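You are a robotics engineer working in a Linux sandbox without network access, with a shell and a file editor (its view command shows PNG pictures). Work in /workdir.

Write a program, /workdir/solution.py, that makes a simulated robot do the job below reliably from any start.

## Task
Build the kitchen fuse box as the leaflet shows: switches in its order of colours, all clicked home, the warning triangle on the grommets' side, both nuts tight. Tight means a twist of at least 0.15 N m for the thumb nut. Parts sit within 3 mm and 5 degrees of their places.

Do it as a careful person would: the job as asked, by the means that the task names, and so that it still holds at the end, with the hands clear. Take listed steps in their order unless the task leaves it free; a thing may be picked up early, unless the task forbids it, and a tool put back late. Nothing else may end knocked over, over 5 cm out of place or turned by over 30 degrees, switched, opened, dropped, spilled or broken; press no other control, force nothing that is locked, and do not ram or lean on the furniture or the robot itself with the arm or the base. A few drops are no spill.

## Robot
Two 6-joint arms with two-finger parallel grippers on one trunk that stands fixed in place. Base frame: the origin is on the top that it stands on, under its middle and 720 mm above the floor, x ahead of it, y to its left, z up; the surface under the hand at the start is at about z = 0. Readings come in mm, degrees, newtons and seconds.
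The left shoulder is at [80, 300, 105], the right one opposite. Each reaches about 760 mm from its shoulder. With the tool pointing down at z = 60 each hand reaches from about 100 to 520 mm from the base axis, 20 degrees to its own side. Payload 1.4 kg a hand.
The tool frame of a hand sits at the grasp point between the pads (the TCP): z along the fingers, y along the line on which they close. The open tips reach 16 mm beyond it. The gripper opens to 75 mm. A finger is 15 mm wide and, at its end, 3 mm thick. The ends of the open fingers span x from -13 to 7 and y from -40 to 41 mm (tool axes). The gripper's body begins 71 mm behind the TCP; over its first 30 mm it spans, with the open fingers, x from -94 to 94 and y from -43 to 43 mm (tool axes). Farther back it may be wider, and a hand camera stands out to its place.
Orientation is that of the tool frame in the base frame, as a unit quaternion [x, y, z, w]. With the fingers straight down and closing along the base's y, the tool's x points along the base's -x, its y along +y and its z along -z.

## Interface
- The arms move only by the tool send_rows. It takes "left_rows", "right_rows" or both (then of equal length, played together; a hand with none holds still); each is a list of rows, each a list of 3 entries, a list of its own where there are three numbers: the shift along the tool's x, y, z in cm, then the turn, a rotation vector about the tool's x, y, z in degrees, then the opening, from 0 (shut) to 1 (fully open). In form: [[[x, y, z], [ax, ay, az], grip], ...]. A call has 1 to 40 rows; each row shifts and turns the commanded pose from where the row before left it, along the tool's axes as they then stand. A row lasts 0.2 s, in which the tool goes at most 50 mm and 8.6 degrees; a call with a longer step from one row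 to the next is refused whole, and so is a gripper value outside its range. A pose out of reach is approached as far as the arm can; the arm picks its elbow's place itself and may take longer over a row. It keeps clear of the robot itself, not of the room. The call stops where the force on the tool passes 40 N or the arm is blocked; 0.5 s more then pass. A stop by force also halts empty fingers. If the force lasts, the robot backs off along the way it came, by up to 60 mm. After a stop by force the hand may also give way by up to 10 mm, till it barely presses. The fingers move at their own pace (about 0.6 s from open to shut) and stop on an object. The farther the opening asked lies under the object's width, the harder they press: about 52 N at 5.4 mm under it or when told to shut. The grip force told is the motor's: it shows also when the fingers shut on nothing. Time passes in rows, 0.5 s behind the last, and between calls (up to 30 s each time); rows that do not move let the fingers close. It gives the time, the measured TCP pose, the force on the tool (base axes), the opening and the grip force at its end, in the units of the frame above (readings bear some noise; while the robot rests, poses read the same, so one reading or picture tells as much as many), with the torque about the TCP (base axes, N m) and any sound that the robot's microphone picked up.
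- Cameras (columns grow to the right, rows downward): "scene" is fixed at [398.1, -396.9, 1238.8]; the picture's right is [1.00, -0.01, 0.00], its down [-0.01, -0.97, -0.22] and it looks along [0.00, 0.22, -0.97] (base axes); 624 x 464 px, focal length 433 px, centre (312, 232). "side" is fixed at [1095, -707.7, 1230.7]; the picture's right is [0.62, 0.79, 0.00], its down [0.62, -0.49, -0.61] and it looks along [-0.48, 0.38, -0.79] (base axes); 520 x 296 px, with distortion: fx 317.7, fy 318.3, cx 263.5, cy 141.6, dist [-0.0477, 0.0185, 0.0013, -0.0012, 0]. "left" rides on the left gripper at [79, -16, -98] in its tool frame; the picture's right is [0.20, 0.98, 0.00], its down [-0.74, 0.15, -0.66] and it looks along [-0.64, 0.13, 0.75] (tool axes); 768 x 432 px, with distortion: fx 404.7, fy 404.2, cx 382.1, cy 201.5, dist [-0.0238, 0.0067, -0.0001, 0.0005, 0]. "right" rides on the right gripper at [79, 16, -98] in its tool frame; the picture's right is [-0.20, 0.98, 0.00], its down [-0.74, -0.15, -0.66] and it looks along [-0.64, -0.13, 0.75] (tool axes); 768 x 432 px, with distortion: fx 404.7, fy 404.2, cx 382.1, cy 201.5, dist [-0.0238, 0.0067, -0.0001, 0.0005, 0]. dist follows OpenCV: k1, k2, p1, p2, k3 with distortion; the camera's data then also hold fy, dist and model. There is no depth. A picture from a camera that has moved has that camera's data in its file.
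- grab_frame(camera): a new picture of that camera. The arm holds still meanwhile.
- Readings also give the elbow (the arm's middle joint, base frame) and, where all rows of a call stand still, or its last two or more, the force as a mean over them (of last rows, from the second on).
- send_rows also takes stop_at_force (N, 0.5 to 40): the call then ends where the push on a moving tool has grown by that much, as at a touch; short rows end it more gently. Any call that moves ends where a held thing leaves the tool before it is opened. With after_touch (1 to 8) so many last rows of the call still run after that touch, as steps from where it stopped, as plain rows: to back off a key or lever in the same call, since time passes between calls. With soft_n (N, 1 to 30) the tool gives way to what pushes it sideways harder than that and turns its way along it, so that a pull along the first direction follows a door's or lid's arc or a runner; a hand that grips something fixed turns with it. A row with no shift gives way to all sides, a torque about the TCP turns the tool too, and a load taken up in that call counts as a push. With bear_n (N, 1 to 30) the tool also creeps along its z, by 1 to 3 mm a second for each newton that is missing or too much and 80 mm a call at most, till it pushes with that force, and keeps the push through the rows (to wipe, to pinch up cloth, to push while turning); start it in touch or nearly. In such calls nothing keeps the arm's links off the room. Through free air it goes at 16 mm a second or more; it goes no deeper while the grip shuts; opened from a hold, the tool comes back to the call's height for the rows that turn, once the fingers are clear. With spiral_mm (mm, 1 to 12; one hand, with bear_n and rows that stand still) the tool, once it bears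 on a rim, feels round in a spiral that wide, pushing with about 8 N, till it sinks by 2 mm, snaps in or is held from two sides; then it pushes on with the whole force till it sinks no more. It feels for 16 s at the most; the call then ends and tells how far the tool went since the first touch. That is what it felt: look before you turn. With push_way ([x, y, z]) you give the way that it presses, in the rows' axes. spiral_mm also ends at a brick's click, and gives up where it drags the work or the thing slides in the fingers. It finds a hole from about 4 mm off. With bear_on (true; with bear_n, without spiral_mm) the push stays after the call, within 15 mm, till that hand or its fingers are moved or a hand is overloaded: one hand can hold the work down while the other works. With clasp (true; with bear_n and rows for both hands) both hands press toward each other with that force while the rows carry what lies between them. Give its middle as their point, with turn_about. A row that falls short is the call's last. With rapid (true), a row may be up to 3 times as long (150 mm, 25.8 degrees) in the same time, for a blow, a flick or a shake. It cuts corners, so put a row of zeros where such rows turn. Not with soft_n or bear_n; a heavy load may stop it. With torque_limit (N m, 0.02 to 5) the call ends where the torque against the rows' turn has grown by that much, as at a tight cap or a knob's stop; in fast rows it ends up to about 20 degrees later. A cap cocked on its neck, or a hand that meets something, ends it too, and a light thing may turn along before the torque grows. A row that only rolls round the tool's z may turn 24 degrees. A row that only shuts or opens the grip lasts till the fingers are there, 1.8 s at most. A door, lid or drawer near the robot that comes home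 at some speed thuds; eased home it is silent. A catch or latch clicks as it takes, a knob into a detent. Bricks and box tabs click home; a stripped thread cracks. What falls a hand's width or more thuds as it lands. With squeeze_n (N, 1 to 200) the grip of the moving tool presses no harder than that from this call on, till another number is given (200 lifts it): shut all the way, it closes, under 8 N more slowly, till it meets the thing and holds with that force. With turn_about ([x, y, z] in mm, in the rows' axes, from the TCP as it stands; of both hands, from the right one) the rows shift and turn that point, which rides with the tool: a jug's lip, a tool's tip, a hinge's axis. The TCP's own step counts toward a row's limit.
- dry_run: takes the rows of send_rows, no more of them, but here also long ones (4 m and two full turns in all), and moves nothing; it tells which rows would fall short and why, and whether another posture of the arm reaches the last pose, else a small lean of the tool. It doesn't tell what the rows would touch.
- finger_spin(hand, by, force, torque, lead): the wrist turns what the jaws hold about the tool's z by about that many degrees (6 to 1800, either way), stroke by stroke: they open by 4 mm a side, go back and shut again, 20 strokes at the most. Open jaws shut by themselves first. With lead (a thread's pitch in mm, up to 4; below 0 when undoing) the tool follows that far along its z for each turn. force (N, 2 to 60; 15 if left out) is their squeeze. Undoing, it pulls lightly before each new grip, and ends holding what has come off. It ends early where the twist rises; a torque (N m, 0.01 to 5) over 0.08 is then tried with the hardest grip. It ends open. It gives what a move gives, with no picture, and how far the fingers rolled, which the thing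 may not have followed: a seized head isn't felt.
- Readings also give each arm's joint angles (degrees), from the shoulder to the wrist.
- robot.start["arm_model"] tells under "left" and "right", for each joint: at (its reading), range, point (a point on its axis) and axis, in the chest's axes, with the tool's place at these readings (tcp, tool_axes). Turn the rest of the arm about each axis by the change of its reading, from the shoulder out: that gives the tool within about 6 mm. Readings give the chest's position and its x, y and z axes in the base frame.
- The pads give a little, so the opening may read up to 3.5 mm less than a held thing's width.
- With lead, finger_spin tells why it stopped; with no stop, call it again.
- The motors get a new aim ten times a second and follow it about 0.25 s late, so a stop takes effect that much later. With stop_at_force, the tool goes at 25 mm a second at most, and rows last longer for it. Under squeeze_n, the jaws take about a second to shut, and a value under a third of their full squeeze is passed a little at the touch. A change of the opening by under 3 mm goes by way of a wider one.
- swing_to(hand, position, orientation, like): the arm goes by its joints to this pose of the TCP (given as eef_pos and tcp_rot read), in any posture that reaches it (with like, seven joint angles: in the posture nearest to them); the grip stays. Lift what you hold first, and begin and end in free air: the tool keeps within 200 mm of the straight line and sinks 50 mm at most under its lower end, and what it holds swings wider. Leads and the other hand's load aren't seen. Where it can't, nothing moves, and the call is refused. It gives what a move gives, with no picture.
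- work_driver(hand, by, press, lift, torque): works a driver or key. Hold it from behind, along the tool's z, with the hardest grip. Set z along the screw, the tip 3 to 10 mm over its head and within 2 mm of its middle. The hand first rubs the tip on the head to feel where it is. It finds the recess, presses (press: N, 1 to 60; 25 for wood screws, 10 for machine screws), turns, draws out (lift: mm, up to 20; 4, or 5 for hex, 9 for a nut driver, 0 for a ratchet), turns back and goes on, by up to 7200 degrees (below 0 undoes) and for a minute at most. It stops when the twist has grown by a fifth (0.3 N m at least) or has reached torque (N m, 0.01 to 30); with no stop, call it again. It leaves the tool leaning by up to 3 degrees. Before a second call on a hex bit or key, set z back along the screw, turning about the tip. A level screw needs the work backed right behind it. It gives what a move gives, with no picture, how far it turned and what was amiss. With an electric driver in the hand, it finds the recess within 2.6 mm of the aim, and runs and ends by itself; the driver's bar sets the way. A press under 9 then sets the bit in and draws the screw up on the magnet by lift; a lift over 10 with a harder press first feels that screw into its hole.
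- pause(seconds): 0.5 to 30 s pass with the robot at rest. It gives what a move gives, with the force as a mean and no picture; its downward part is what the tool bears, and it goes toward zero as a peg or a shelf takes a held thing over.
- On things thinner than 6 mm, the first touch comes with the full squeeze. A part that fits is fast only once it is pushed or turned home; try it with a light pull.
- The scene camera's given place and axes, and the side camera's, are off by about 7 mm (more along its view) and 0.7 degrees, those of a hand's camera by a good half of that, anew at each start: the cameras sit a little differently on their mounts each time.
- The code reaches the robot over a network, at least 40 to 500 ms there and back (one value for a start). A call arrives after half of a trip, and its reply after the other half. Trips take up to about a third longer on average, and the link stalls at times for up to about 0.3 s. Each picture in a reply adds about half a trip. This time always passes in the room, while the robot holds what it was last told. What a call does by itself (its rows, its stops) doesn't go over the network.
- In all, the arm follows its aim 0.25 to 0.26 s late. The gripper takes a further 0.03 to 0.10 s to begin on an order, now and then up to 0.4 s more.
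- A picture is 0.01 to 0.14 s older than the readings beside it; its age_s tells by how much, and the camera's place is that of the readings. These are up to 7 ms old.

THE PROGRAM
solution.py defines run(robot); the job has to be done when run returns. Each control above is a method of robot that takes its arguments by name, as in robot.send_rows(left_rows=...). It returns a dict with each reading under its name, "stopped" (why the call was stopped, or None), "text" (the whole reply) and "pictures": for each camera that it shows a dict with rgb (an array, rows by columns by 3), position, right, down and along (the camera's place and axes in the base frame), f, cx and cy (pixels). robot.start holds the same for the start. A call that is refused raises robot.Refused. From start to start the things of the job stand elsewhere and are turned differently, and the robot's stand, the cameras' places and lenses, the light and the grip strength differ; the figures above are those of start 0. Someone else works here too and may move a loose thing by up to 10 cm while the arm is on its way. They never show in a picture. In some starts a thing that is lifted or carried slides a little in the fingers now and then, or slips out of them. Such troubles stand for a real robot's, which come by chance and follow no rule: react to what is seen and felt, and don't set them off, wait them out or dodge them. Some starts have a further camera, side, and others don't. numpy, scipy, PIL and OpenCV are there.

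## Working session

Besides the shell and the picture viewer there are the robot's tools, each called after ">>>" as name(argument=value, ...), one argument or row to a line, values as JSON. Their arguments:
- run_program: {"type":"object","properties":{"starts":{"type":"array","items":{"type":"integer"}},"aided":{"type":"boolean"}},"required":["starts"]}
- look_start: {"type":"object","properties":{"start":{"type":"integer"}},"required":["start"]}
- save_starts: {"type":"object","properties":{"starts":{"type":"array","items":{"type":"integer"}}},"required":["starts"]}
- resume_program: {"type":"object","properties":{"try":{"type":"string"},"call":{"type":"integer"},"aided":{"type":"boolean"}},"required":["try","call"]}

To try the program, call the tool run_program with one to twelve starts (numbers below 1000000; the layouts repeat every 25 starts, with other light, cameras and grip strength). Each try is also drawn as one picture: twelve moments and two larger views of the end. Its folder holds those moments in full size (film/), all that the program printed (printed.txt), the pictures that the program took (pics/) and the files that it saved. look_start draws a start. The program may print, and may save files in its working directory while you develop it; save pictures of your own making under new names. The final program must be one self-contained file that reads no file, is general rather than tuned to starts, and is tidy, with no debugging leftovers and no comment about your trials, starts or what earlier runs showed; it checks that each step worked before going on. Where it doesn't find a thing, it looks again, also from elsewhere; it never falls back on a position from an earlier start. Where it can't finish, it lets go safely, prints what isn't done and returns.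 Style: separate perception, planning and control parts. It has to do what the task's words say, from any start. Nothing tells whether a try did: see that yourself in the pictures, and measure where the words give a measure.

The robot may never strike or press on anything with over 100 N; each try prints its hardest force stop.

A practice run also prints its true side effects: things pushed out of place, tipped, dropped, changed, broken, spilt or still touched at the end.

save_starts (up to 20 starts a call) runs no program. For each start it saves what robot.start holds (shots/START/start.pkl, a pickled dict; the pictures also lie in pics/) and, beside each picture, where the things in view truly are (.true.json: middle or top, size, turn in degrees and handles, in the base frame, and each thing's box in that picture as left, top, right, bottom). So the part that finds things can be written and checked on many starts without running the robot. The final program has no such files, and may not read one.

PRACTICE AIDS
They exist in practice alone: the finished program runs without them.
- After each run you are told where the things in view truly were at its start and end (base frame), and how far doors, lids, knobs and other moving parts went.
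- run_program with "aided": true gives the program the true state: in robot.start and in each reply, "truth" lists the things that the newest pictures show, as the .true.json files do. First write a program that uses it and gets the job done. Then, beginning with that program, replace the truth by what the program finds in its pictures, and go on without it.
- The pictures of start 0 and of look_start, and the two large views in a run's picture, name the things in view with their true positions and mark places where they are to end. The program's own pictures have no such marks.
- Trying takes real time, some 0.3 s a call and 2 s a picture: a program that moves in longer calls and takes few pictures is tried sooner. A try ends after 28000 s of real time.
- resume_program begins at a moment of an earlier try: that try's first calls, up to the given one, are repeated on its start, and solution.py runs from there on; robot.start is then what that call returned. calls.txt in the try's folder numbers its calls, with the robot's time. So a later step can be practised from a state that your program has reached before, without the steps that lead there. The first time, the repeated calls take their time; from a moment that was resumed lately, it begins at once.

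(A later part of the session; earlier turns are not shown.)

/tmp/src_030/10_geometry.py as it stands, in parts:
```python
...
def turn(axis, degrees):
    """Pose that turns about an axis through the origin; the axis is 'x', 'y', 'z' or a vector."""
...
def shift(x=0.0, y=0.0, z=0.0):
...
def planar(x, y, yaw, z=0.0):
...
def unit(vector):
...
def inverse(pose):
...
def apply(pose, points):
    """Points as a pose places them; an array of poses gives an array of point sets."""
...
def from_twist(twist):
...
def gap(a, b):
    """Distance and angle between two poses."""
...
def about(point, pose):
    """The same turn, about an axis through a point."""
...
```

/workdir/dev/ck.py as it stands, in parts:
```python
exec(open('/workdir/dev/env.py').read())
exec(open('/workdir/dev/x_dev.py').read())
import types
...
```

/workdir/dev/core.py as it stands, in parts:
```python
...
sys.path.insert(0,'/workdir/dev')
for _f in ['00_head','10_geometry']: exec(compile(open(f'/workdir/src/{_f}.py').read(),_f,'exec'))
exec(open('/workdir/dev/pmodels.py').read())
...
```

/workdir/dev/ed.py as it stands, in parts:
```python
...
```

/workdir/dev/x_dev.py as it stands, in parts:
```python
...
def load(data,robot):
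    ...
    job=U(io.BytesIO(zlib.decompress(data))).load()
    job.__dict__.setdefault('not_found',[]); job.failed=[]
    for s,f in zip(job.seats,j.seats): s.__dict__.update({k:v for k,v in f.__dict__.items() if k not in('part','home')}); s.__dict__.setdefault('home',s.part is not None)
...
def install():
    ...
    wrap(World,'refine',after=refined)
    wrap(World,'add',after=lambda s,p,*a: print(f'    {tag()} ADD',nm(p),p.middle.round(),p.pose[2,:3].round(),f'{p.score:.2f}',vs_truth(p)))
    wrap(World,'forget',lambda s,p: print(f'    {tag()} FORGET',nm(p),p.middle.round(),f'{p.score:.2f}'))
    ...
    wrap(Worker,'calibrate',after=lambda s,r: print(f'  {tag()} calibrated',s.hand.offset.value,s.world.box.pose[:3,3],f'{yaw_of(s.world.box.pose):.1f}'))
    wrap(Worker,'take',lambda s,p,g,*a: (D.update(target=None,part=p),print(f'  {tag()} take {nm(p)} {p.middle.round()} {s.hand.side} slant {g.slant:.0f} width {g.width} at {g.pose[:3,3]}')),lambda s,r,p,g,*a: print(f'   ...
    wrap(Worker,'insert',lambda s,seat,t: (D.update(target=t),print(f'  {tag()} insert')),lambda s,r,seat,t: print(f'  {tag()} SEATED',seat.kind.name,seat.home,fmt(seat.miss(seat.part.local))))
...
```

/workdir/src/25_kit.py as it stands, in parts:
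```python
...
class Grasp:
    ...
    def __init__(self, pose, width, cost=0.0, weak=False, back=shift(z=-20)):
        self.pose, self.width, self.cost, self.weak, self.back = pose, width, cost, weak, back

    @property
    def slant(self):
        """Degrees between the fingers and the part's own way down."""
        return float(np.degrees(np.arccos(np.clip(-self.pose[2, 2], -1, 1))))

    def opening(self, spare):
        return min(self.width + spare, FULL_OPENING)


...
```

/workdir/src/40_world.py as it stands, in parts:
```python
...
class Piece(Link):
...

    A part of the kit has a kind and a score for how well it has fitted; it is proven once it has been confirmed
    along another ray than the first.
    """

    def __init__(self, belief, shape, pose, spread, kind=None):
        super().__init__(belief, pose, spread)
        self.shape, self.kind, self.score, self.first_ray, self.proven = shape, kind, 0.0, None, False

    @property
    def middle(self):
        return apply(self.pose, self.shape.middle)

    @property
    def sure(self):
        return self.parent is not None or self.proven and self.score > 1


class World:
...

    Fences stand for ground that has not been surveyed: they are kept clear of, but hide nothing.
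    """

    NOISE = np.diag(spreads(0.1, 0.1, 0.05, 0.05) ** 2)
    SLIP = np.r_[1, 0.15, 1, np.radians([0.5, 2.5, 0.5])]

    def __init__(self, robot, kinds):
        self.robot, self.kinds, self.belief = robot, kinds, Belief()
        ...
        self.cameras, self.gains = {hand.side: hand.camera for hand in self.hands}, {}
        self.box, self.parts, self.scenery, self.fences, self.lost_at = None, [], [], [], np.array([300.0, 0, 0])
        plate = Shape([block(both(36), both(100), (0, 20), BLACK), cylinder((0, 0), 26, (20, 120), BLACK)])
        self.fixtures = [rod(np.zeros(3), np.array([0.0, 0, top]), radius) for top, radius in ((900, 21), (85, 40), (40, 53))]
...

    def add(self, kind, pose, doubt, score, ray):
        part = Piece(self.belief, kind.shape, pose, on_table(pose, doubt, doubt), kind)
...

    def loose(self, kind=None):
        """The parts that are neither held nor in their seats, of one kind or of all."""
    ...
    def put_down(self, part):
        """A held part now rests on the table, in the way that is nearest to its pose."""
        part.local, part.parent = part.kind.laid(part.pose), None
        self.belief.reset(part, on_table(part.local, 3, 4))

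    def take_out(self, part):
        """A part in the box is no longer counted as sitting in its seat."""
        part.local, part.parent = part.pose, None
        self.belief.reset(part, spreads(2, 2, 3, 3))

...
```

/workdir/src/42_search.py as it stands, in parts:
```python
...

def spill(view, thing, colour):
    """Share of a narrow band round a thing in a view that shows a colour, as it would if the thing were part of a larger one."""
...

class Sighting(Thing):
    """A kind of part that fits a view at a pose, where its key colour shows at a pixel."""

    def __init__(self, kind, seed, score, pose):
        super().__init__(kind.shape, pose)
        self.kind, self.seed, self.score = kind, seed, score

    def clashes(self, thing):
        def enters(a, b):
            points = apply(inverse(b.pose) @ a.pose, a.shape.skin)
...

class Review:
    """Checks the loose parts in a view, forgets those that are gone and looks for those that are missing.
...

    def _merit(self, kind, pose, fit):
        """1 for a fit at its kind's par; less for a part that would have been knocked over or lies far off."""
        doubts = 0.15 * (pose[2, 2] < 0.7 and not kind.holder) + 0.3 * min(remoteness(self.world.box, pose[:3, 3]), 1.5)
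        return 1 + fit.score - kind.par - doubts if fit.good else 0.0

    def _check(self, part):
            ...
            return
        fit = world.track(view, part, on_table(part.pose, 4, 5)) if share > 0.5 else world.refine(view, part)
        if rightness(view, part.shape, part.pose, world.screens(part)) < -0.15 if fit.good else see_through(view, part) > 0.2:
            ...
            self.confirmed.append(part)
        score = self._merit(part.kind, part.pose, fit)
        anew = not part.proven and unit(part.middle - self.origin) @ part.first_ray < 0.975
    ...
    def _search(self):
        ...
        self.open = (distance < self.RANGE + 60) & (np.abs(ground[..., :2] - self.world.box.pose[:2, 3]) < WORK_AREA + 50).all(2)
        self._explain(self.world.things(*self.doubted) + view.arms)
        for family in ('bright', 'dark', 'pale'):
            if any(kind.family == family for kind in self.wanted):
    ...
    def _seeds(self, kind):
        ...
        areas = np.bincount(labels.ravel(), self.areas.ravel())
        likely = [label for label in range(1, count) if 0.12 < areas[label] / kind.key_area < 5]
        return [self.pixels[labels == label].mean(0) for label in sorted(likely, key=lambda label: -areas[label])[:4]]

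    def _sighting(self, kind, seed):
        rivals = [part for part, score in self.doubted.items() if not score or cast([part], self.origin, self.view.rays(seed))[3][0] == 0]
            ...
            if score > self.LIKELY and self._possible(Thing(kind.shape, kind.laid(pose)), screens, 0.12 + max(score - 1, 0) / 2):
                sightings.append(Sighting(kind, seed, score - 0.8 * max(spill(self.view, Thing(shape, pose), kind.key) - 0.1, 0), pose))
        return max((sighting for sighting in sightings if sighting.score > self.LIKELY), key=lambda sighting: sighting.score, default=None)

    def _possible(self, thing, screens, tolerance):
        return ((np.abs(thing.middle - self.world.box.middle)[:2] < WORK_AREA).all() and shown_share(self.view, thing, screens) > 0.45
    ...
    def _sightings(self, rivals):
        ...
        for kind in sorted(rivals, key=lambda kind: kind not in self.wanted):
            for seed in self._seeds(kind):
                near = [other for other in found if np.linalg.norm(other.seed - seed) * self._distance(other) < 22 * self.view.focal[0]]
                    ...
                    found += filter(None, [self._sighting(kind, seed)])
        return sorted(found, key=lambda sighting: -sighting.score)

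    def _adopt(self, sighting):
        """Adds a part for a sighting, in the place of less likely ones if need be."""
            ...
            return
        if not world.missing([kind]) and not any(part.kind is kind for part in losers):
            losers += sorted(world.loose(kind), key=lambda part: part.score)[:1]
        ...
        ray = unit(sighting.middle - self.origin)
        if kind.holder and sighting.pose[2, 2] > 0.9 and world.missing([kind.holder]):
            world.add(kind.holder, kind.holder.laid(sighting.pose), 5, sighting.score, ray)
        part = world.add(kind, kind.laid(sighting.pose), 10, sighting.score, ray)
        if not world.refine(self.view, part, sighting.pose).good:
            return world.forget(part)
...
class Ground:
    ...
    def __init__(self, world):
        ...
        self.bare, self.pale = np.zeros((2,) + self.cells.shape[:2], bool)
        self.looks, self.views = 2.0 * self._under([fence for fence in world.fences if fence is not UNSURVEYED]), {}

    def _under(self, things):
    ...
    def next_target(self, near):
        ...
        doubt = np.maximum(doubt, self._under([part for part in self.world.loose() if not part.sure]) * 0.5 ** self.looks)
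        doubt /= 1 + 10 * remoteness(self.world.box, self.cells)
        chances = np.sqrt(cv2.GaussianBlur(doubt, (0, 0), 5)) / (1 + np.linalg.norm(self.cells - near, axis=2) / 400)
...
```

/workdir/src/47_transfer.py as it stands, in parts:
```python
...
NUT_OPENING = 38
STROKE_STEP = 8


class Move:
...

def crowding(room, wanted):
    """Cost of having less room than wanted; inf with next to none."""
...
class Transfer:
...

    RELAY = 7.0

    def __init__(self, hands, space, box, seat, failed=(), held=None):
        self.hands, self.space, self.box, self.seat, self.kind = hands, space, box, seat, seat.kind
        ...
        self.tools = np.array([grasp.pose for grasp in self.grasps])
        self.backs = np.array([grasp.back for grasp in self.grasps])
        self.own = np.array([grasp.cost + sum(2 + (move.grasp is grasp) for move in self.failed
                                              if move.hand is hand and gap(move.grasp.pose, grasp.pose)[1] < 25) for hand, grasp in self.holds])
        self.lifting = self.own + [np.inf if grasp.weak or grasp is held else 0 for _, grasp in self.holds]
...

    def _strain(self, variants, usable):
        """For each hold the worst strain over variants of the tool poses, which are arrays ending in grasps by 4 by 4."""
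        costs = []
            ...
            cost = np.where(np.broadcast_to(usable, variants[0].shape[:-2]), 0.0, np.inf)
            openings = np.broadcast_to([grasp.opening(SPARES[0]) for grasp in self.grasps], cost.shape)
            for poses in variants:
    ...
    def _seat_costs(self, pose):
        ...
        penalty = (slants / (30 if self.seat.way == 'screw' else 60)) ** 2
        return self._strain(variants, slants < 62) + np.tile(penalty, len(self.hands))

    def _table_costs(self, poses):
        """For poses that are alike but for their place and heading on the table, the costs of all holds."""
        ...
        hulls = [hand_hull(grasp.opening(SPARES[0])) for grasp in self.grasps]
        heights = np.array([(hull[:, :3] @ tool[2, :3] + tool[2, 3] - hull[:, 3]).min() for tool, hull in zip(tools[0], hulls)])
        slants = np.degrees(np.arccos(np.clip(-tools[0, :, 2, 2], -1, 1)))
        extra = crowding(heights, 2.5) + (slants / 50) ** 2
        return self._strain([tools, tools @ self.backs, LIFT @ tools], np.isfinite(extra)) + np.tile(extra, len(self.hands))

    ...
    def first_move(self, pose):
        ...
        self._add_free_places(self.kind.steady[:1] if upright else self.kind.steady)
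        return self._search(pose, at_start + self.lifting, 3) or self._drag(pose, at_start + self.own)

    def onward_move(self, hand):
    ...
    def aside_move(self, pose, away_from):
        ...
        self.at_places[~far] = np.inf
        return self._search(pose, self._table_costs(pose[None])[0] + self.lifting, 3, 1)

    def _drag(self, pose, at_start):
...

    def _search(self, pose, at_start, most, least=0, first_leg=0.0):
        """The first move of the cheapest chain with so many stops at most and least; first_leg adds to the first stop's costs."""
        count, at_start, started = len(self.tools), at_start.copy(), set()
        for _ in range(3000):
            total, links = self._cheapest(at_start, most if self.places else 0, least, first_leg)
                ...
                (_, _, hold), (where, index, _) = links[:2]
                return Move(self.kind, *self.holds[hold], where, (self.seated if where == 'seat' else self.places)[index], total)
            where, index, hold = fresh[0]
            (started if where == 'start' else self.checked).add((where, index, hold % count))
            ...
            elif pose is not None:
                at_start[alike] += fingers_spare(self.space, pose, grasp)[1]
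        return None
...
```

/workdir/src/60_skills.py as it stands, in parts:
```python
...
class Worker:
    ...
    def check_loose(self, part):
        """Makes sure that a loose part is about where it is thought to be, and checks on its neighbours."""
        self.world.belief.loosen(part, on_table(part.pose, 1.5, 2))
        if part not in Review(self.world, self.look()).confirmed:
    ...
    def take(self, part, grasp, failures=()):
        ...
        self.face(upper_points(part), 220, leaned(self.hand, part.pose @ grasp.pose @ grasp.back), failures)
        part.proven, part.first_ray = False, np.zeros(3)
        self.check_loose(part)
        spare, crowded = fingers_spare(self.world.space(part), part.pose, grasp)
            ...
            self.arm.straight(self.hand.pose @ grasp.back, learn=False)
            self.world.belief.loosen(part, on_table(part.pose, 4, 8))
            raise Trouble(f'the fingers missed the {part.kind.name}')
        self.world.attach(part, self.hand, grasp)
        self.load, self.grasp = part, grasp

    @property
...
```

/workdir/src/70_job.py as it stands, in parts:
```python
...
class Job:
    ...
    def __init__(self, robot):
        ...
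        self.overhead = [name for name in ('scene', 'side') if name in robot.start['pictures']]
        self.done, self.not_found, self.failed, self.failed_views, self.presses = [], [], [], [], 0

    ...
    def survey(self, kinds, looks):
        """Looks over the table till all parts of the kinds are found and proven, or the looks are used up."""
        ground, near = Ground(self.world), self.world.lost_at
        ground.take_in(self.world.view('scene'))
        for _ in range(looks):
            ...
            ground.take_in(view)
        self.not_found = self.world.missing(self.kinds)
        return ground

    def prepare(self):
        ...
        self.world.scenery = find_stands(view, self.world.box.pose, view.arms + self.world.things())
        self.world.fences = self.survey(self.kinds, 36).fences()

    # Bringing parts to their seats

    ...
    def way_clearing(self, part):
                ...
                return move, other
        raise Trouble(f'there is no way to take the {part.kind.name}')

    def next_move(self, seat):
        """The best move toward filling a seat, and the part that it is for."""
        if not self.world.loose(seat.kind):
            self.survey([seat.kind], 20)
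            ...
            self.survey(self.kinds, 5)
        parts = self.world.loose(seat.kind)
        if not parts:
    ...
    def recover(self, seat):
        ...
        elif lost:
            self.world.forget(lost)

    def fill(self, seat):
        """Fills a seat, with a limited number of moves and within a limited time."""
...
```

View /workdir/view/a.png

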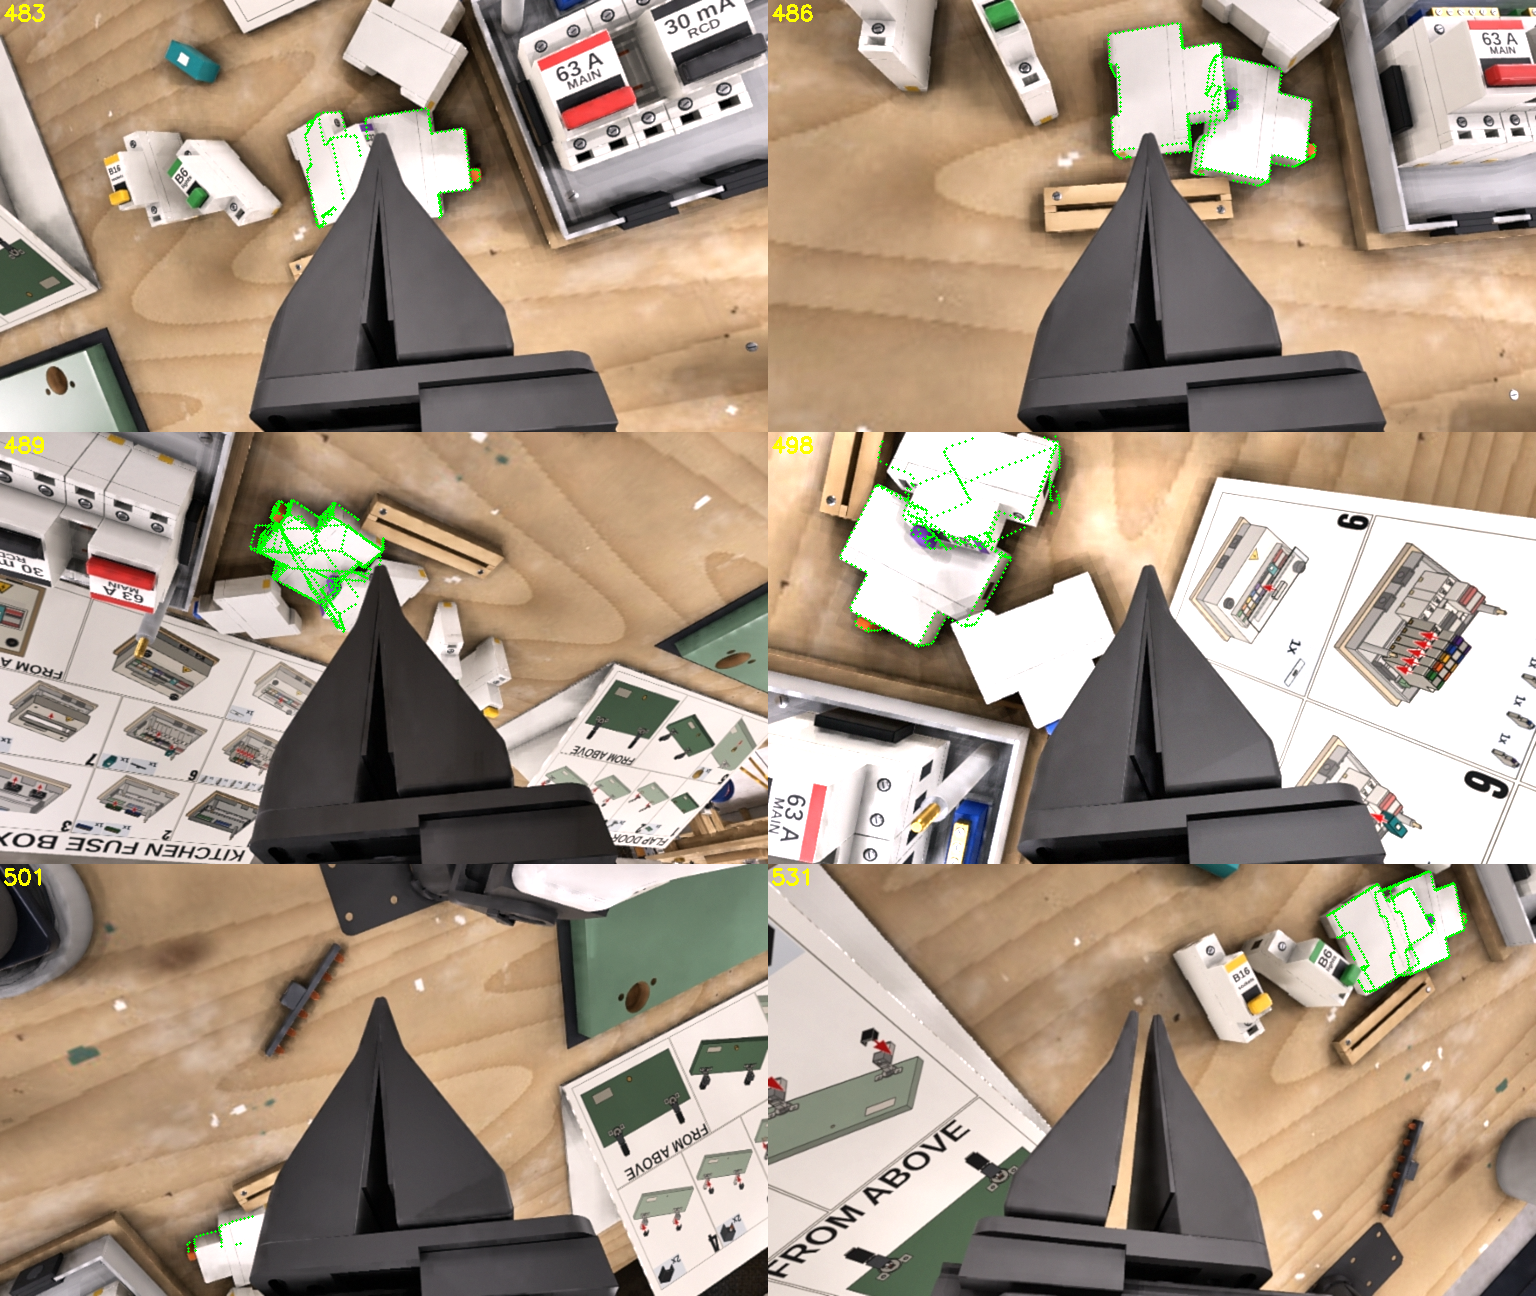

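```bash
cd /workdir; export OMP_NUM_THREADS=1 OPENBLAS_NUM_THREADS=1; cat > /tmp/e.py <<'E'
exec(open('/workdir/dev/ed.py').read())
# ---- world
sub('40_world','''    along another ray than the first.
    """

    def __init__(self, belief, shape, pose, spread, kind=None):
        super().__init__(belief, pose, spread)
        self.shape, self.kind, self.score, self.first_ray, self.proven = shape, kind, 0.0, None, False
''','''    along another ray than the first. A loose part lies flat on the table, or else it is leaning on other things.
    """

    leaning = False

    def __init__(self, belief, shape, pose, spread, kind=None):
        super().__init__(belief, pose, spread)
        self.shape, self.kind, self.score, self.first_ray, self.proven = shape, kind, 0.0, None, False

    def slack(self, distance, angle):
        """Covariance for having been shifted and turned by about so much."""
        return anyhow(self.shape, distance, angle) if self.leaning else on_table(self.pose, distance, angle)

    def question(self):
        """Makes the part prove anew that it is there."""
        self.proven, self.first_ray = False, np.zeros(3)
''')
sub('40_world','''    Fences stand for ground that has not been surveyed: they are kept clear of, but hide nothing.
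''','''    Fences stand for ground that has not been surveyed: they are kept clear of, but hide nothing.
    Spills are the places where parts have gone missing since the first survey; round them, parts may lie anyhow.
''')
sub('40_world','''    SLIP = np.r_[1, 0.15, 1, np.radians([0.5, 2.5, 0.5])]
''','''    SLIP = np.r_[1, 0.15, 1, np.radians([0.5, 2.5, 0.5])]
    SCATTER = 190
''')
sub('40_world','''        self.box, self.parts, self.scenery, self.fences, self.lost_at = None, [], [], [], np.array([300.0, 0, 0])
''','''        self.box, self.parts, self.scenery, self.fences, self.spills, self.surveyed = None, [], [], [], [], False
''')
cut('40_world','    def add(self, kind','    def loose(self','''    def add(self, kind, pose, doubt, score, ray, leaning=False):
        part = Piece(self.belief, kind.shape, pose, np.zeros(6), kind)
        part.score, part.first_ray, part.leaning = score, ray, leaning
        self.belief.loosen(part, part.slack(doubt, doubt))
        self.parts.append(part)
        return part

    def forget(self, part):
        self.spills += [part.middle] * self.surveyed
        self.parts.remove(part)
        self.belief.remove(part)

    def spilled(self, points):
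        """Whether points lie round a spill."""
        return np.any([np.linalg.norm((points - spill)[..., :2], axis=-1) < self.SCATTER for spill in self.spills], 0)

    def unsettle(self, point):
        """The parts round a point may have been knocked about."""
        for part in self.loose():
            if part.kind.grasps and np.linalg.norm((part.middle - point)[:2]) < self.SCATTER:
                part.question()
                part.score = min(part.score, 1.0)

    def lift_fences(self):
        """Takes away the fences in which parts have turned out to lie."""
        parts = [part for part in self.loose() if part.sure]
        self.fences = [fence for fence in self.fences if all(overlap(part, fence) < 6 for part in parts)]

''')
sub('40_world','''        part.local, part.parent = part.kind.laid(part.pose), None
''','''        part.local, part.parent, part.leaning = part.kind.laid(part.pose), None, False
''')
sub('40_world','''        part.local, part.parent = part.pose, None
''','''        part.local, part.parent, part.leaning = part.pose, None, True
''')
sub('10_geometry','''        return apply(self.pose, self.shape.middle)
''','''        return apply(self.pose, self.shape.middle)


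def overlap(a, b):
    """How deep one thing's surface lies in another thing."""
    return -float(b.shape.distance(apply(inverse(b.pose) @ a.pose, a.shape.skin)).min())
''')
# ---- search
cut('42_search','class Sighting','class Review','''class Sighting(Thing):
    """A kind of part that fits a view at a pose, flat or leaning, where its key colour shows at a pixel."""

    def __init__(self, kind, seed, score, pose, leaning=False):
        super().__init__(kind.shape, pose)
        self.kind, self.seed, self.score, self.leaning = kind, seed, score, leaning


''')
sub('42_search','''        doubts = 0.15 * (pose[2, 2] < 0.7 and not kind.holder) + 0.3 * min(remoteness(self.world.box, pose[:3, 3]), 1.5)
''','''        toppled = pose[2, 2] < 0.7 and not kind.holder and not self.world.spilled(pose[:3, 3])
        doubts = 0.15 * toppled + 0.05 * leaning + 0.3 * min(remoteness(self.world.box, pose[:3, 3]), 1.5)
''')
sub('42_search','''    def _merit(self, kind, pose, fit):
        """1 for a fit at its kind's par; less for a part that would have been knocked over or lies far off."""''','''    def _merit(self, kind, pose, fit, leaning=False):
        """1 for a fit at its kind's par; less for a part that is leaning, lies far off or has toppled without a cause."""''')
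sub('42_search','on_table(part.pose, 4, 5)) if share','part.slack(4, 5)) if share')
sub('42_search','self._merit(part.kind, part.pose, fit)','self._merit(part.kind, part.pose, fit, part.leaning)')
sub('42_search','''        self._explain(self.world.things(*self.doubted) + view.arms)
''','''        self.spilled = self.open & self.world.spilled(ground)
        self._explain(self.world.things(*self.doubted) + view.arms)
''')
sub('42_search','''        likely = [label for label in range(1, count) if 0.12 < areas[label] / kind.key_area < 5]
''','''        least = np.where(np.bincount(labels.ravel(), self.spilled.ravel()) > 0, 0.015, 0.12)
        likely = [label for label in range(1, count) if least[label] < areas[label] / kind.key_area < 5]
''')
cut('42_search','    def _sighting(self','    def _possible','''    def _rivals(self, seed):
        """The doubted parts that fit badly or would show at a pixel."""
        return [part for part, score in self.doubted.items() if not score or cast([part], self.origin, self.view.rays(seed))[3][0] == 0]

    def _best(self, kind, seed, fits, screens, leaning=False):
        """The best likely sighting from triples of a fit, its pose and the shape that was fitted; None if there is none."""
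        sightings = []
        for fit, pose, shape in fits:
            score = self._merit(kind, pose, fit, leaning) if fit.good else 0
            if score > self.LIKELY and self._possible(Thing(kind.shape, pose if leaning else kind.laid(pose)), screens, 0.12 + max(score - 1, 0) / 2):
                sightings.append(Sighting(kind, seed, score - 0.8 * max(spill(self.view, Thing(shape, pose), kind.key) - 0.1, 0), pose, leaning))
        return max((sighting for sighting in sightings if sighting.score > self.LIKELY), key=lambda sighting: sighting.score, default=None)

    def _flat(self, kind, seed):
        """The best sighting at a pixel of a part that rests on the table."""
        screens, fits = self.world.screens(*self._rivals(seed)), []
        for rest, shape in zip(kind.rests, kind.guises):
            anchor, upright = apply(rest, kind.key_point), rest is kind.rests[0]
            poses = [turn('z', yaw) @ shift(*-anchor[:2]) @ rest for yaw in range(0, 360 // len(kind.twins) if upright else 360, 12)]
            found = template_search(self.view, shape, poses, self.view.on_level(seed, anchor[2])[0, :2], 24, screens, 2)
            poses = [pose for score, pose in found if score > 0.27 and self._possible(Thing(kind.shape, pose), screens, 0.25)]
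            fits.append((*best_fit(self.view, shape, poses[:1 + (upright or bool(kind.holder))], screens, 4), shape))
        return self._best(kind, seed, fits, screens)

    def _leaning(self, kind, seed):
        """The best sighting at a pixel of a part that leans or lies on other things."""
        view, rivals, shape, poses, fits = self.view, self._rivals(seed), kind.shape, [], []
        centre, screens, space = view.on_level(seed, 30)[0, :2], self.world.screens(*rivals), Space(self.world.things(*rivals))
        for rest in kind.leanings:
            anchor = apply(rest, kind.key_point)
            place = view.on_level(seed, anchor[2])[0, :2] - centre
            poses += [planar(*place, yaw) @ shift(*-anchor[:2]) @ rest for yaw in range(0, 360, 18)]
        for score, pose in template_search(view, shape, poses, centre, 20, screens, 7):
            if score > 0.4:
                nearer = np.array([shift(*unit(self.origin - pose[:3, 3]) * step) @ pose for step in range(0, 110, 4)])
                pose = nearer[np.argmax(space.clearance(nearer, skin_balls(shape)) > -4)]
                for distance, angle in ((4, 8), (3, 5)):
                    fit = align(view, Thing(shape, pose), screens, anyhow(shape, distance, angle))
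                    pose = pose @ from_twist(fit.twist)
                fits += [(fit, pose, shape)] * bool(apply(pose, shape.corners)[:, 2].min() > -7)
        return self._best(kind, seed, fits, screens, True)

''')
cut('42_search','            for seed in self._seeds(kind):','        return sorted(found','''            seeds = self._seeds(kind)
            for seed in seeds:
                near = [other for other in found if np.linalg.norm(other.seed - seed) * self._distance(other) < 22 * self.view.focal[0]]
                if (near or kind in self.wanted) and not any(other.kind is kind and other.score > 1.1 for other in near):
                    found += filter(None, [self._flat(kind, seed)])
            for seed in [seed for seed in seeds if self.world.spilled(self.view.on_level(seed, 20)[0])][:2]:
                scores = [other.score for other in found if other.kind is kind] + [self.doubted.get(part, 0) for part in self.world.loose(kind)]
                if kind in self.wanted and kind.grasps and max(scores, default=0) < 1.08:
                    found += filter(None, [self._leaning(kind, seed)])
''')
cut('42_search','    def _adopt(self','        if not world.missing([kind]) and','''    def _clashes(self, sighting, thing):
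        """Whether a sighting and a thing cannot both be where they are; undisturbed parts keep out of each other's bounds."""
        def enters(a, b):
            points = apply(inverse(b.pose) @ a.pose, a.shape.skin)
            return ((points > b.shape.low + 3.5) & (points < b.shape.high - 3.5)).all(1).any()

        if sighting.kind.holder and thing.shape is sighting.kind.holder.shape:
            return False
        if np.linalg.norm(sighting.middle - thing.middle) < 9:
            return True
        if thing in self.world.scenery:
            return thing.shape.distance(apply(inverse(thing.pose), [sighting.middle]))[0] < 0
        if self.world.spilled(sighting.middle):
            return max(overlap(sighting, thing), overlap(thing, sighting)) > 4.5 + 2 * sighting.leaning
        return enters(sighting, thing) or enters(thing, sighting)

    def _adopt(self, sighting):
        """Adds a part for a sighting, in the place of less likely ones if need be."""
        world, kind = self.world, sighting.kind
        losers = [part for part in self.doubted if self._clashes(sighting, part)]
        if any(self.doubted[part] > sighting.score - 0.06 for part in losers):
            return
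        if any(self._clashes(sighting, thing) for thing in world.things(*self.doubted)):
            return
''')
sub('42_search','''        if kind.holder and sighting.pose[2, 2] > 0.9 and''','''        if kind.holder and sighting.pose[2, 2] > 0.9 and not sighting.leaning and''')
sub('42_search','''        part = world.add(kind, kind.laid(sighting.pose), 10, sighting.score, ray)
''','''        if sighting.leaning:
            part = world.add(kind, sighting.pose, 5, sighting.score, ray, True)
        else:
            part = world.add(kind, kind.laid(sighting.pose), 10, sighting.score, ray)
''')
sub('42_search','''        doubt /= 1 + 10 * remoteness''','''        doubt += 4 * (foreign & self.world.spilled(self.cells)) * 0.7 ** self.looks * ~self.fenced
        doubt /= 1 + 10 * remoteness''')
sub('42_search','''        self.looks, self.views = 2.0 * self._under([fence for fence in world.fences if fence is not UNSURVEYED]), {}
''','''        self.fenced = self._under([fence for fence in world.fences if fence is not UNSURVEYED])
        self.looks, self.views = 2.0 * self.fenced, {}
''')
sub('42_search','def spill(view','def overflow(view'); sub('42_search','max(spill(self.view','max(overflow(self.view')
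# ---- grasps
sub('25_kit','''        self.pose, self.width, self.cost, self.weak, self.back = pose, width, cost, weak, back
''','''        self.pose, self.width, self.cost, self.weak, self.back = pose, width, cost, weak, back
        self.square, self.play = self, 0.0

    def skewed(self, roll, yaw):
        """The same grasp begun askew and with the fingers farther apart: the part turns square as they shut."""
        grasp = Grasp(self.pose @ about(PAD, turn('x', roll) @ turn('z', yaw)), self.width, self.cost, self.weak, self.back)
        grasp.square, grasp.play = self, 0.4 * (abs(roll) + abs(yaw))
        return grasp
''')
sub('25_kit','min(self.width + spare, FULL_OPENING)','min(self.width + self.play + spare, FULL_OPENING)')
sub('25_kit','_room(','room(',0)
sub('25_kit','''    def room(self, pose, opening):
''','''    def room(self, pose, opening):
        """How far the hand is from the part, with the tool at a pose in the part's frame."""
''')
sub('47_transfer','STROKE_STEP = 8\n','''STROKE_STEP = 8
SKEWS = ((15, 0), (-15, 0), (0, 25), (0, -25), (28, 0), (-28, 0), (15, 20), (15, -20), (-15, 20), (-15, -20))
''')
sub('47_transfer','''        self.backs = np.array([grasp.back for grasp in self.grasps])
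''','')
sub('47_transfer','''    def _strain(self, variants, usable):
        """For each hold the worst strain over variants of the tool poses, which are arrays ending in grasps by 4 by 4."""''','''    def _strain(self, grasps, variants, usable):
        """For each hand and grasp the worst strain over variants of the tool poses, which are arrays ending in grasps by 4 by 4."""''')
sub('47_transfer','for grasp in self.grasps], cost.shape)','for grasp in grasps], cost.shape)')
sub('47_transfer','self._strain(variants, slants < 62)','self._strain(self.grasps, variants, slants < 62)')
cut('47_transfer','    def _table_costs','        heights =','''    def _table_costs(self, poses, grasps=None):
        """For poses that are alike but for their place and heading on the table, the costs of all holds, or of skewed ones."""
        grasps = grasps or self.grasps
        tools, backs = poses[:, None] @ np.array([grasp.pose for grasp in grasps]), np.array([grasp.back for grasp in grasps])
        hulls = [hand_hull(grasp.opening(SPARES[0])) for grasp in grasps]
''')
sub('47_transfer','self._strain([tools, tools @ self.backs, LIFT @ tools]','self._strain(grasps, [tools, tools @ backs, LIFT @ tools]')
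sub('47_transfer','''        return self._search(pose, at_start + self.lifting, 3) or self._drag(pose, at_start + self.own)
''','''        move = self._search(pose, at_start + self.lifting, 3)
        if move is None or move.cost > self.AWKWARD:
            move = cheapest([move] + [self._skewed(pose, skew, 0) for skew in SKEWS])
        return move or self._drag(pose, at_start + self.own)
''')
sub('47_transfer','''        return self._search(pose, self._table_costs(pose[None])[0] + self.lifting, 3, 1)
''','''        move = self._search(pose, self._table_costs(pose[None])[0] + self.lifting, 3, 1)
        return move or cheapest(self._skewed(pose, skew, 1) for skew in SKEWS)

    def _skewed(self, pose, skew, least):
        """The first move of the best chain that begins with a skewed grasp; the part must not turn far into the table."""
        grasps = [grasp.skewed(*skew) for grasp in self.grasps]
        costs = self._table_costs(pose[None], grasps)[0].reshape(len(self.hands), -1)
        for index in np.flatnonzero(np.isfinite(costs).any(0)):
            grasp = grasps[index]
            lowest = apply(pose @ grasp.pose @ inverse(grasp.square.pose), self.kind.shape.corners)[:, 2].min()
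            fitting = lowest > -5 and self.kind.room(grasp.pose, grasp.opening(SPARES[-1])) > 1.5
            costs[:, index] += 4 + grasp.play / 3 if fitting else np.inf
        return self._search(pose, costs.ravel() + self.lifting, 3, least, starts=grasps)
''')
sub('47_transfer','    RELAY = 7.0\n','    RELAY = 7.0\n    AWKWARD = 24.0\n')
sub('47_transfer','''def crowding(''','''def cheapest(moves):
    return min(filter(None, moves), key=lambda move: move.cost, default=None)


def crowding(''')
sub('47_transfer','''    def _search(self, pose, at_start, most, least=0, first_leg=0.0):
        """The first move of the cheapest chain with so many stops at most and least; first_leg adds to the first stop's costs."""
        count, at_start, started = len(self.tools), at_start.copy(), set()
''','''    def _search(self, pose, at_start, most, least=0, first_leg=0.0, starts=None):
        """The first move of the cheapest chain with so many stops at most and least.

        first_leg adds to the first stop's costs, and starts are the grasps as they are begun at the start.
        """
        count, at_start, started, starts = len(self.tools), at_start.copy(), set(), starts or self.grasps
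''')
sub('47_transfer','''                return Move(self.kind, *self.holds[hold], where, (self.seated if where == 'seat' else self.places)[index], total)
''','''                target = (self.seated if where == 'seat' else self.places)[index]
                return Move(self.kind, self.holds[hold][0], starts[hold % count], where, target, total)
''')
sub('47_transfer','at_start[alike] += fingers_spare(self.space, pose, grasp)[1]','at_start[alike] += fingers_spare(self.space, pose, starts[hold % count])[1]')
sub('47_transfer','(move.grasp is grasp)','(move.grasp.square is grasp)')
sub('47_transfer','gap(move.grasp.pose, grasp.pose)','gap(move.grasp.square.pose, grasp.pose)')
# ---- skills
sub('60_skills','on_table(part.pose, 1.5, 2)','part.slack(1.5, 2)')
sub('60_skills','on_table(part.pose, 4, 8)','part.slack(4, 8)')
sub('60_skills','''        part.proven, part.first_ray = False, np.zeros(3)
''','''        part.question()
''')
sub('60_skills','''        self.world.attach(part, self.hand, grasp)
        self.load, self.grasp = part, grasp
''','''        self.world.attach(part, self.hand, grasp.square)
        self.load, self.grasp = part, grasp.square
''')
# ---- job
sub('70_job','''        self.done, self.not_found, self.failed,''','''        self.done, self.given_up, self.failed,''')
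sub('70_job','''        ground, near = Ground(self.world), self.world.lost_at
''','''        ground, near = Ground(self.world), (self.world.spills or [self.world.box.middle])[-1]
''')
sub('70_job','''        self.not_found = self.world.missing(self.kinds)
''','''        self.given_up = self.world.unsure(self.kinds)
        self.world.lift_fences()
''')
sub('70_job','''self.survey(self.kinds, 36).fences()
''','''self.survey(self.kinds, 36).fences()
        self.world.surveyed = True
''')
sub('70_job','''        raise Trouble(f'there is no way to take''','''        self.world.unsettle(part.middle)
        raise Trouble(f'there is no way to take''')
cut('70_job','        if not self.world.loose(seat.kind):','        parts = self.world.loose','''        unsure = self.world.unsure(self.kinds)
        self.given_up = [kind for kind in self.given_up if kind in unsure]
        if len(unsure) > len(self.given_up):
            self.survey([kind for kind in unsure if kind not in self.given_up], 7)
        if not self.world.loose(seat.kind):
            self.survey([seat.kind], 20)
''')
sub('70_job','''            self.world.forget(lost)
''','''            self.world.forget(lost)
            self.world.unsettle(lost.middle)
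''')
sub('/workdir/dev/x_dev.py',"job.__dict__.setdefault('not_found',[]); job.failed=[]","job.__dict__.setdefault('given_up',[]); job.failed=[]; job.world.__dict__.setdefault('spills',[]); job.world.__dict__.setdefault('surveyed',True)")
sub('/workdir/dev/x_dev.py',"p.pose[2,:3].round(),f'{p.score:.2f}',vs_truth(p))","p.pose[2,:3].round(1),f'{p.score:.2f}','LEAN'*p.leaning,vs_truth(p))")
sub('/workdir/dev/x_dev.py',"width {g.width} at {g.pose[:3,3]}'","width {g.width} play {g.play} at {g.pose[:3,3]}'")
E
python /tmp/e.py
cat > dev/l2.py <<'E'
"""l2.py RUN SEAT FIRST LAST NAME X Y : review replay after a drop"""
exec(open('/workdir/dev/vw.py').read())
run,seat,first,last=sys.argv[1],int(sys.argv[2]),int(sys.argv[3]),int(sys.argv[4]); name=sys.argv[5]; at=np.array([float(sys.argv[6]),float(sys.argv[7]),100]); W=[]; install(); done=0
for job,v in ckviews(run,seat,first,last):
    w=job.world
    if not done:
        p=[p for p in w.parts if p.kind.name.startswith(name)][0]; w.forget(p); w.spills=[at]; w.unsettle(at); done=1
    if v.hand:
        t0=time.time(); Review(w,v,W); print(v.n,f'{time.time()-t0:.1f}s unsure',[k.name for k in w.unsure(w.kinds)],flush=True)
        if not w.unsure(job.kinds): break
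    W.append(v)
for p in w.loose():
    if w.spilled(p.middle): print('  PART',nm(p),p.middle.round(),f'{p.score:.2f}',p.proven,p.leaning,p.pose[2,:3],vs_truth(p))
dump(job,f'/tmp/{run}.bin')
E
python dev/l2.py 030_start15 7 480 546 purple 362 69 > /tmp/a.txt 2>&1 &
python dev/l2.py 029_start20 9 799 865 yellow 229 420 > /tmp/b.txt 2>&1; wait; cut -c1-170 /tmp/a.txt /tmp/b.txt
```

```text
    [480 t=0] FORGET purple breaker [352.  91.  40.] 1.38
    [483 t=0] fit blue breaker edges 0.03 of 296, colours 0.29 [ 2.09  1.34 -0.06  0.03  0.06 -1.9 ] BAD est-true [-50.8  10.6  22.2] yaw 80.2 tilt 90
    [483 t=0] fit orange breaker edges 0.11 of 143, colours 0.52 [-6.99  5.46  0.39  0.02  0.07  2.68] BAD est-true [ 3.8 43.  31.3] yaw -78.1 tilt 90
    [483 t=0] FORGET blue breaker [367. -19.  40.] 0.80
483 25.3s unsure ['purple breaker', 'blue breaker', 'orange breaker']
    [486 t=0] fit orange breaker edges 0.14 of 302, colours 0.48 [ -5.   -10.25  -0.02   0.03  -0.08   5.83] BAD est-true [ 3.8 43.3 31.3] yaw -78.1 tilt 90
    [486 t=0] FORGET orange breaker [331.  41.  40.] 1.00
    [486 t=0] ADD purple breaker [343.  57.  22.] [-1.  -0.   0.3] 1.13 LEAN est-true [-9.  -0.6  2.7] yaw -1.7 tilt 73
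    [486 t=0] ADD orange breaker [321.  -5.   9.] [-1.  0.  0.] 1.01  est-true [-5.8 -2.7 -0.3] yaw -83.1 tilt 90
486 23.3s unsure ['purple breaker', 'blue breaker', 'orange breaker']
489 4.5s unsure ['purple breaker', 'blue breaker']
    [492 t=0] FORGET purple breaker [344.  57.  20.] 1.13
492 0.8s unsure ['purple breaker', 'blue breaker']
495 0.5s unsure ['purple breaker', 'blue breaker']
498 0.6s unsure ['purple breaker', 'blue breaker']
501 0.6s unsure ['purple breaker', 'blue breaker']
504 0.8s unsure ['purple breaker', 'blue breaker']
507 0.6s unsure ['purple breaker', 'blue breaker']
510 1.0s unsure ['purple breaker', 'blue breaker']
513 1.0s unsure ['purple breaker', 'blue breaker']
516 0.9s unsure ['purple breaker', 'blue breaker']
519 1.0s unsure ['purple breaker', 'blue breaker']
522 0.6s unsure ['purple breaker', 'blue breaker']
528 0.3s unsure ['purple breaker', 'blue breaker']
531 1.6s unsure ['purple breaker', 'blue breaker']
534 1.5s unsure ['purple breaker', 'blue breaker']
537 1.4s unsure ['purple breaker', 'blue breaker']
540 1.5s unsure ['purple breaker', 'blue breaker']
    [543 t=0] ADD blue breaker [407. -38.  14.] [1.  0.1 0.1] 0.90 LEAN est-true [-10.5  -7.9  -3.9] yaw 26.6 tilt 90
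543 19.3s unsure ['purple breaker', 'blue breaker']
546 1.9s unsure ['purple breaker', 'blue breaker']
  PART yellow breaker [398. 222.  40.] 1.41 True False [-0.  0.  1.] est-true [-7.7 -0.8 -1.1] yaw 0.1 tilt 0
  PART green breaker [370. 157.  40.] 1.28 True False [ 0. -0.  1.] est-true [-7.8 -1.1 -1. ] yaw 0.0 tilt 0
  PART surge cartridge [484. 157.  12.] 1.52 True False [-0. -0.  1.] est-true [-7.2 -0.6  0.1] yaw -0.1 tilt 0
  PART comb holder [270.  83.   6.] 1.34 True False [0. 0. 1.] 
  PART orange breaker [320.  -3.   9.] 1.05 True False [-1.  0.  0.] est-true [-6.8 -1.4  0.1] yaw -27.2 tilt 90
  PART blue breaker [410. -31.  18.] 0.90 False True [0.98 0.22 0.02] est-true [-7.6 -0.8  0. ] yaw 6.7 tilt 90
    [799 t=0] FORGET yellow breaker [304. 553.  40.] 1.26
    [802 t=0] ADD yellow breaker [191. 448.  47.] [-0.  -0.2  1. ] 1.06 LEAN est-true [ 1.9 -6.5  0.3] yaw -0.0 tilt 10
802 30.0s unsure ['yellow breaker', 'orange breaker']
805 0.8s unsure ['yellow breaker', 'orange breaker']
808 0.7s unsure ['yellow breaker', 'orange breaker']
811 0.8s unsure ['yellow breaker', 'orange breaker']
816 0.5s unsure ['yellow breaker', 'orange breaker']
    [819 t=0] fit fuse box cover edges 0.18 of 297, colours 0.87 [ 0.56  1.26 -0.82  0.21 -0.11 -0.23] BAD est-true [-8.6 -8.1  0.2] yaw 0.7 tilt 0
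819 0.8s unsure ['yellow breaker', 'orange breaker']
822 0.7s unsure ['yellow breaker', 'orange breaker']
825 0.4s unsure ['yellow breaker', 'orange breaker']
828 0.3s unsure ['yellow breaker', 'orange breaker']
831 0.3s unsure ['yellow breaker', 'orange breaker']
834 0.9s unsure ['yellow breaker', 'orange breaker']
    [837 t=0] fit fuse box cover edges 0.17 of 280, colours 0.81 [ 0.13 -0.56  0.74 -0.05  0.05  0.06] BAD est-true [-8.5 -7.9  0.3] yaw 0.7 tilt 0
837 1.3s unsure ['yellow breaker', 'orange breaker']
842 6.5s unsure []
  PART orange breaker [348. 375.  40.] 1.18 True False [0. 0. 1.] est-true [ 1.4 -7.8 -0.9] yaw -0.0 tilt 0
  PART comb holder [229. 428.   5.] 1.32 True False [-0. -0.  1.] 
  PART green breaker [306. 489.  40.] 1.13 True False [0. 0. 1.] est-true [ 1.8 -7.2 -1. ] yaw -0.3 tilt 0
  PART yellow breaker [191. 449.  47.] 1.22 True True [-0.   -0.18  0.98] est-true [ 2.1 -6.5  0.5] yaw 0.1 tilt 10
```

```bash
cd /workdir; export OMP_NUM_THREADS=1 OPENBLAS_NUM_THREADS=1; cat > /tmp/q.py <<'E'
exec(open('/workdir/dev/vw.py').read())
ims=[]
for job,v in ckviews('030_start15',7,486,498):
    w=job.world
    if v.n==486:
        for p in [p for p in w.parts if p.kind.name.split()[0] in('purple','orange')]: w.forget(p)
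        w.spills=[np.array([362,69,100.])]; Review(w,v); P=[p for p in w.parts if p.kind.name.startswith('purple')][0]
    print(v.n,see_through(v,P),see_through(v,P,4.5),shown_share(v,P,w.screens(P)),rightness(v,P.shape,P.pose,w.screens(P)))
    if v.n in(492,489):
        ims+=[draw(v,[P],w.screens(P)),cv2.cvtColor(np.clip(v.bareness*20,0,255).astype(np.uint8),cv2.COLOR_GRAY2BGR)]
cv2.imwrite('/workdir/view/a.png',mont(ims,2))
E
python /tmp/q.py
```

```text
486 0.0 0.0 1.0 0.30993901867795504
489 0.0 0.0 0.5882352941176471 0.5906047548742446
492 0.0 0.0 0.4117647058823529 -0.3088739629245129
495 0.0 0.0 0.0 0.0
498 0.0 0.0 0.8823529411764706 0.4076036300166175
```

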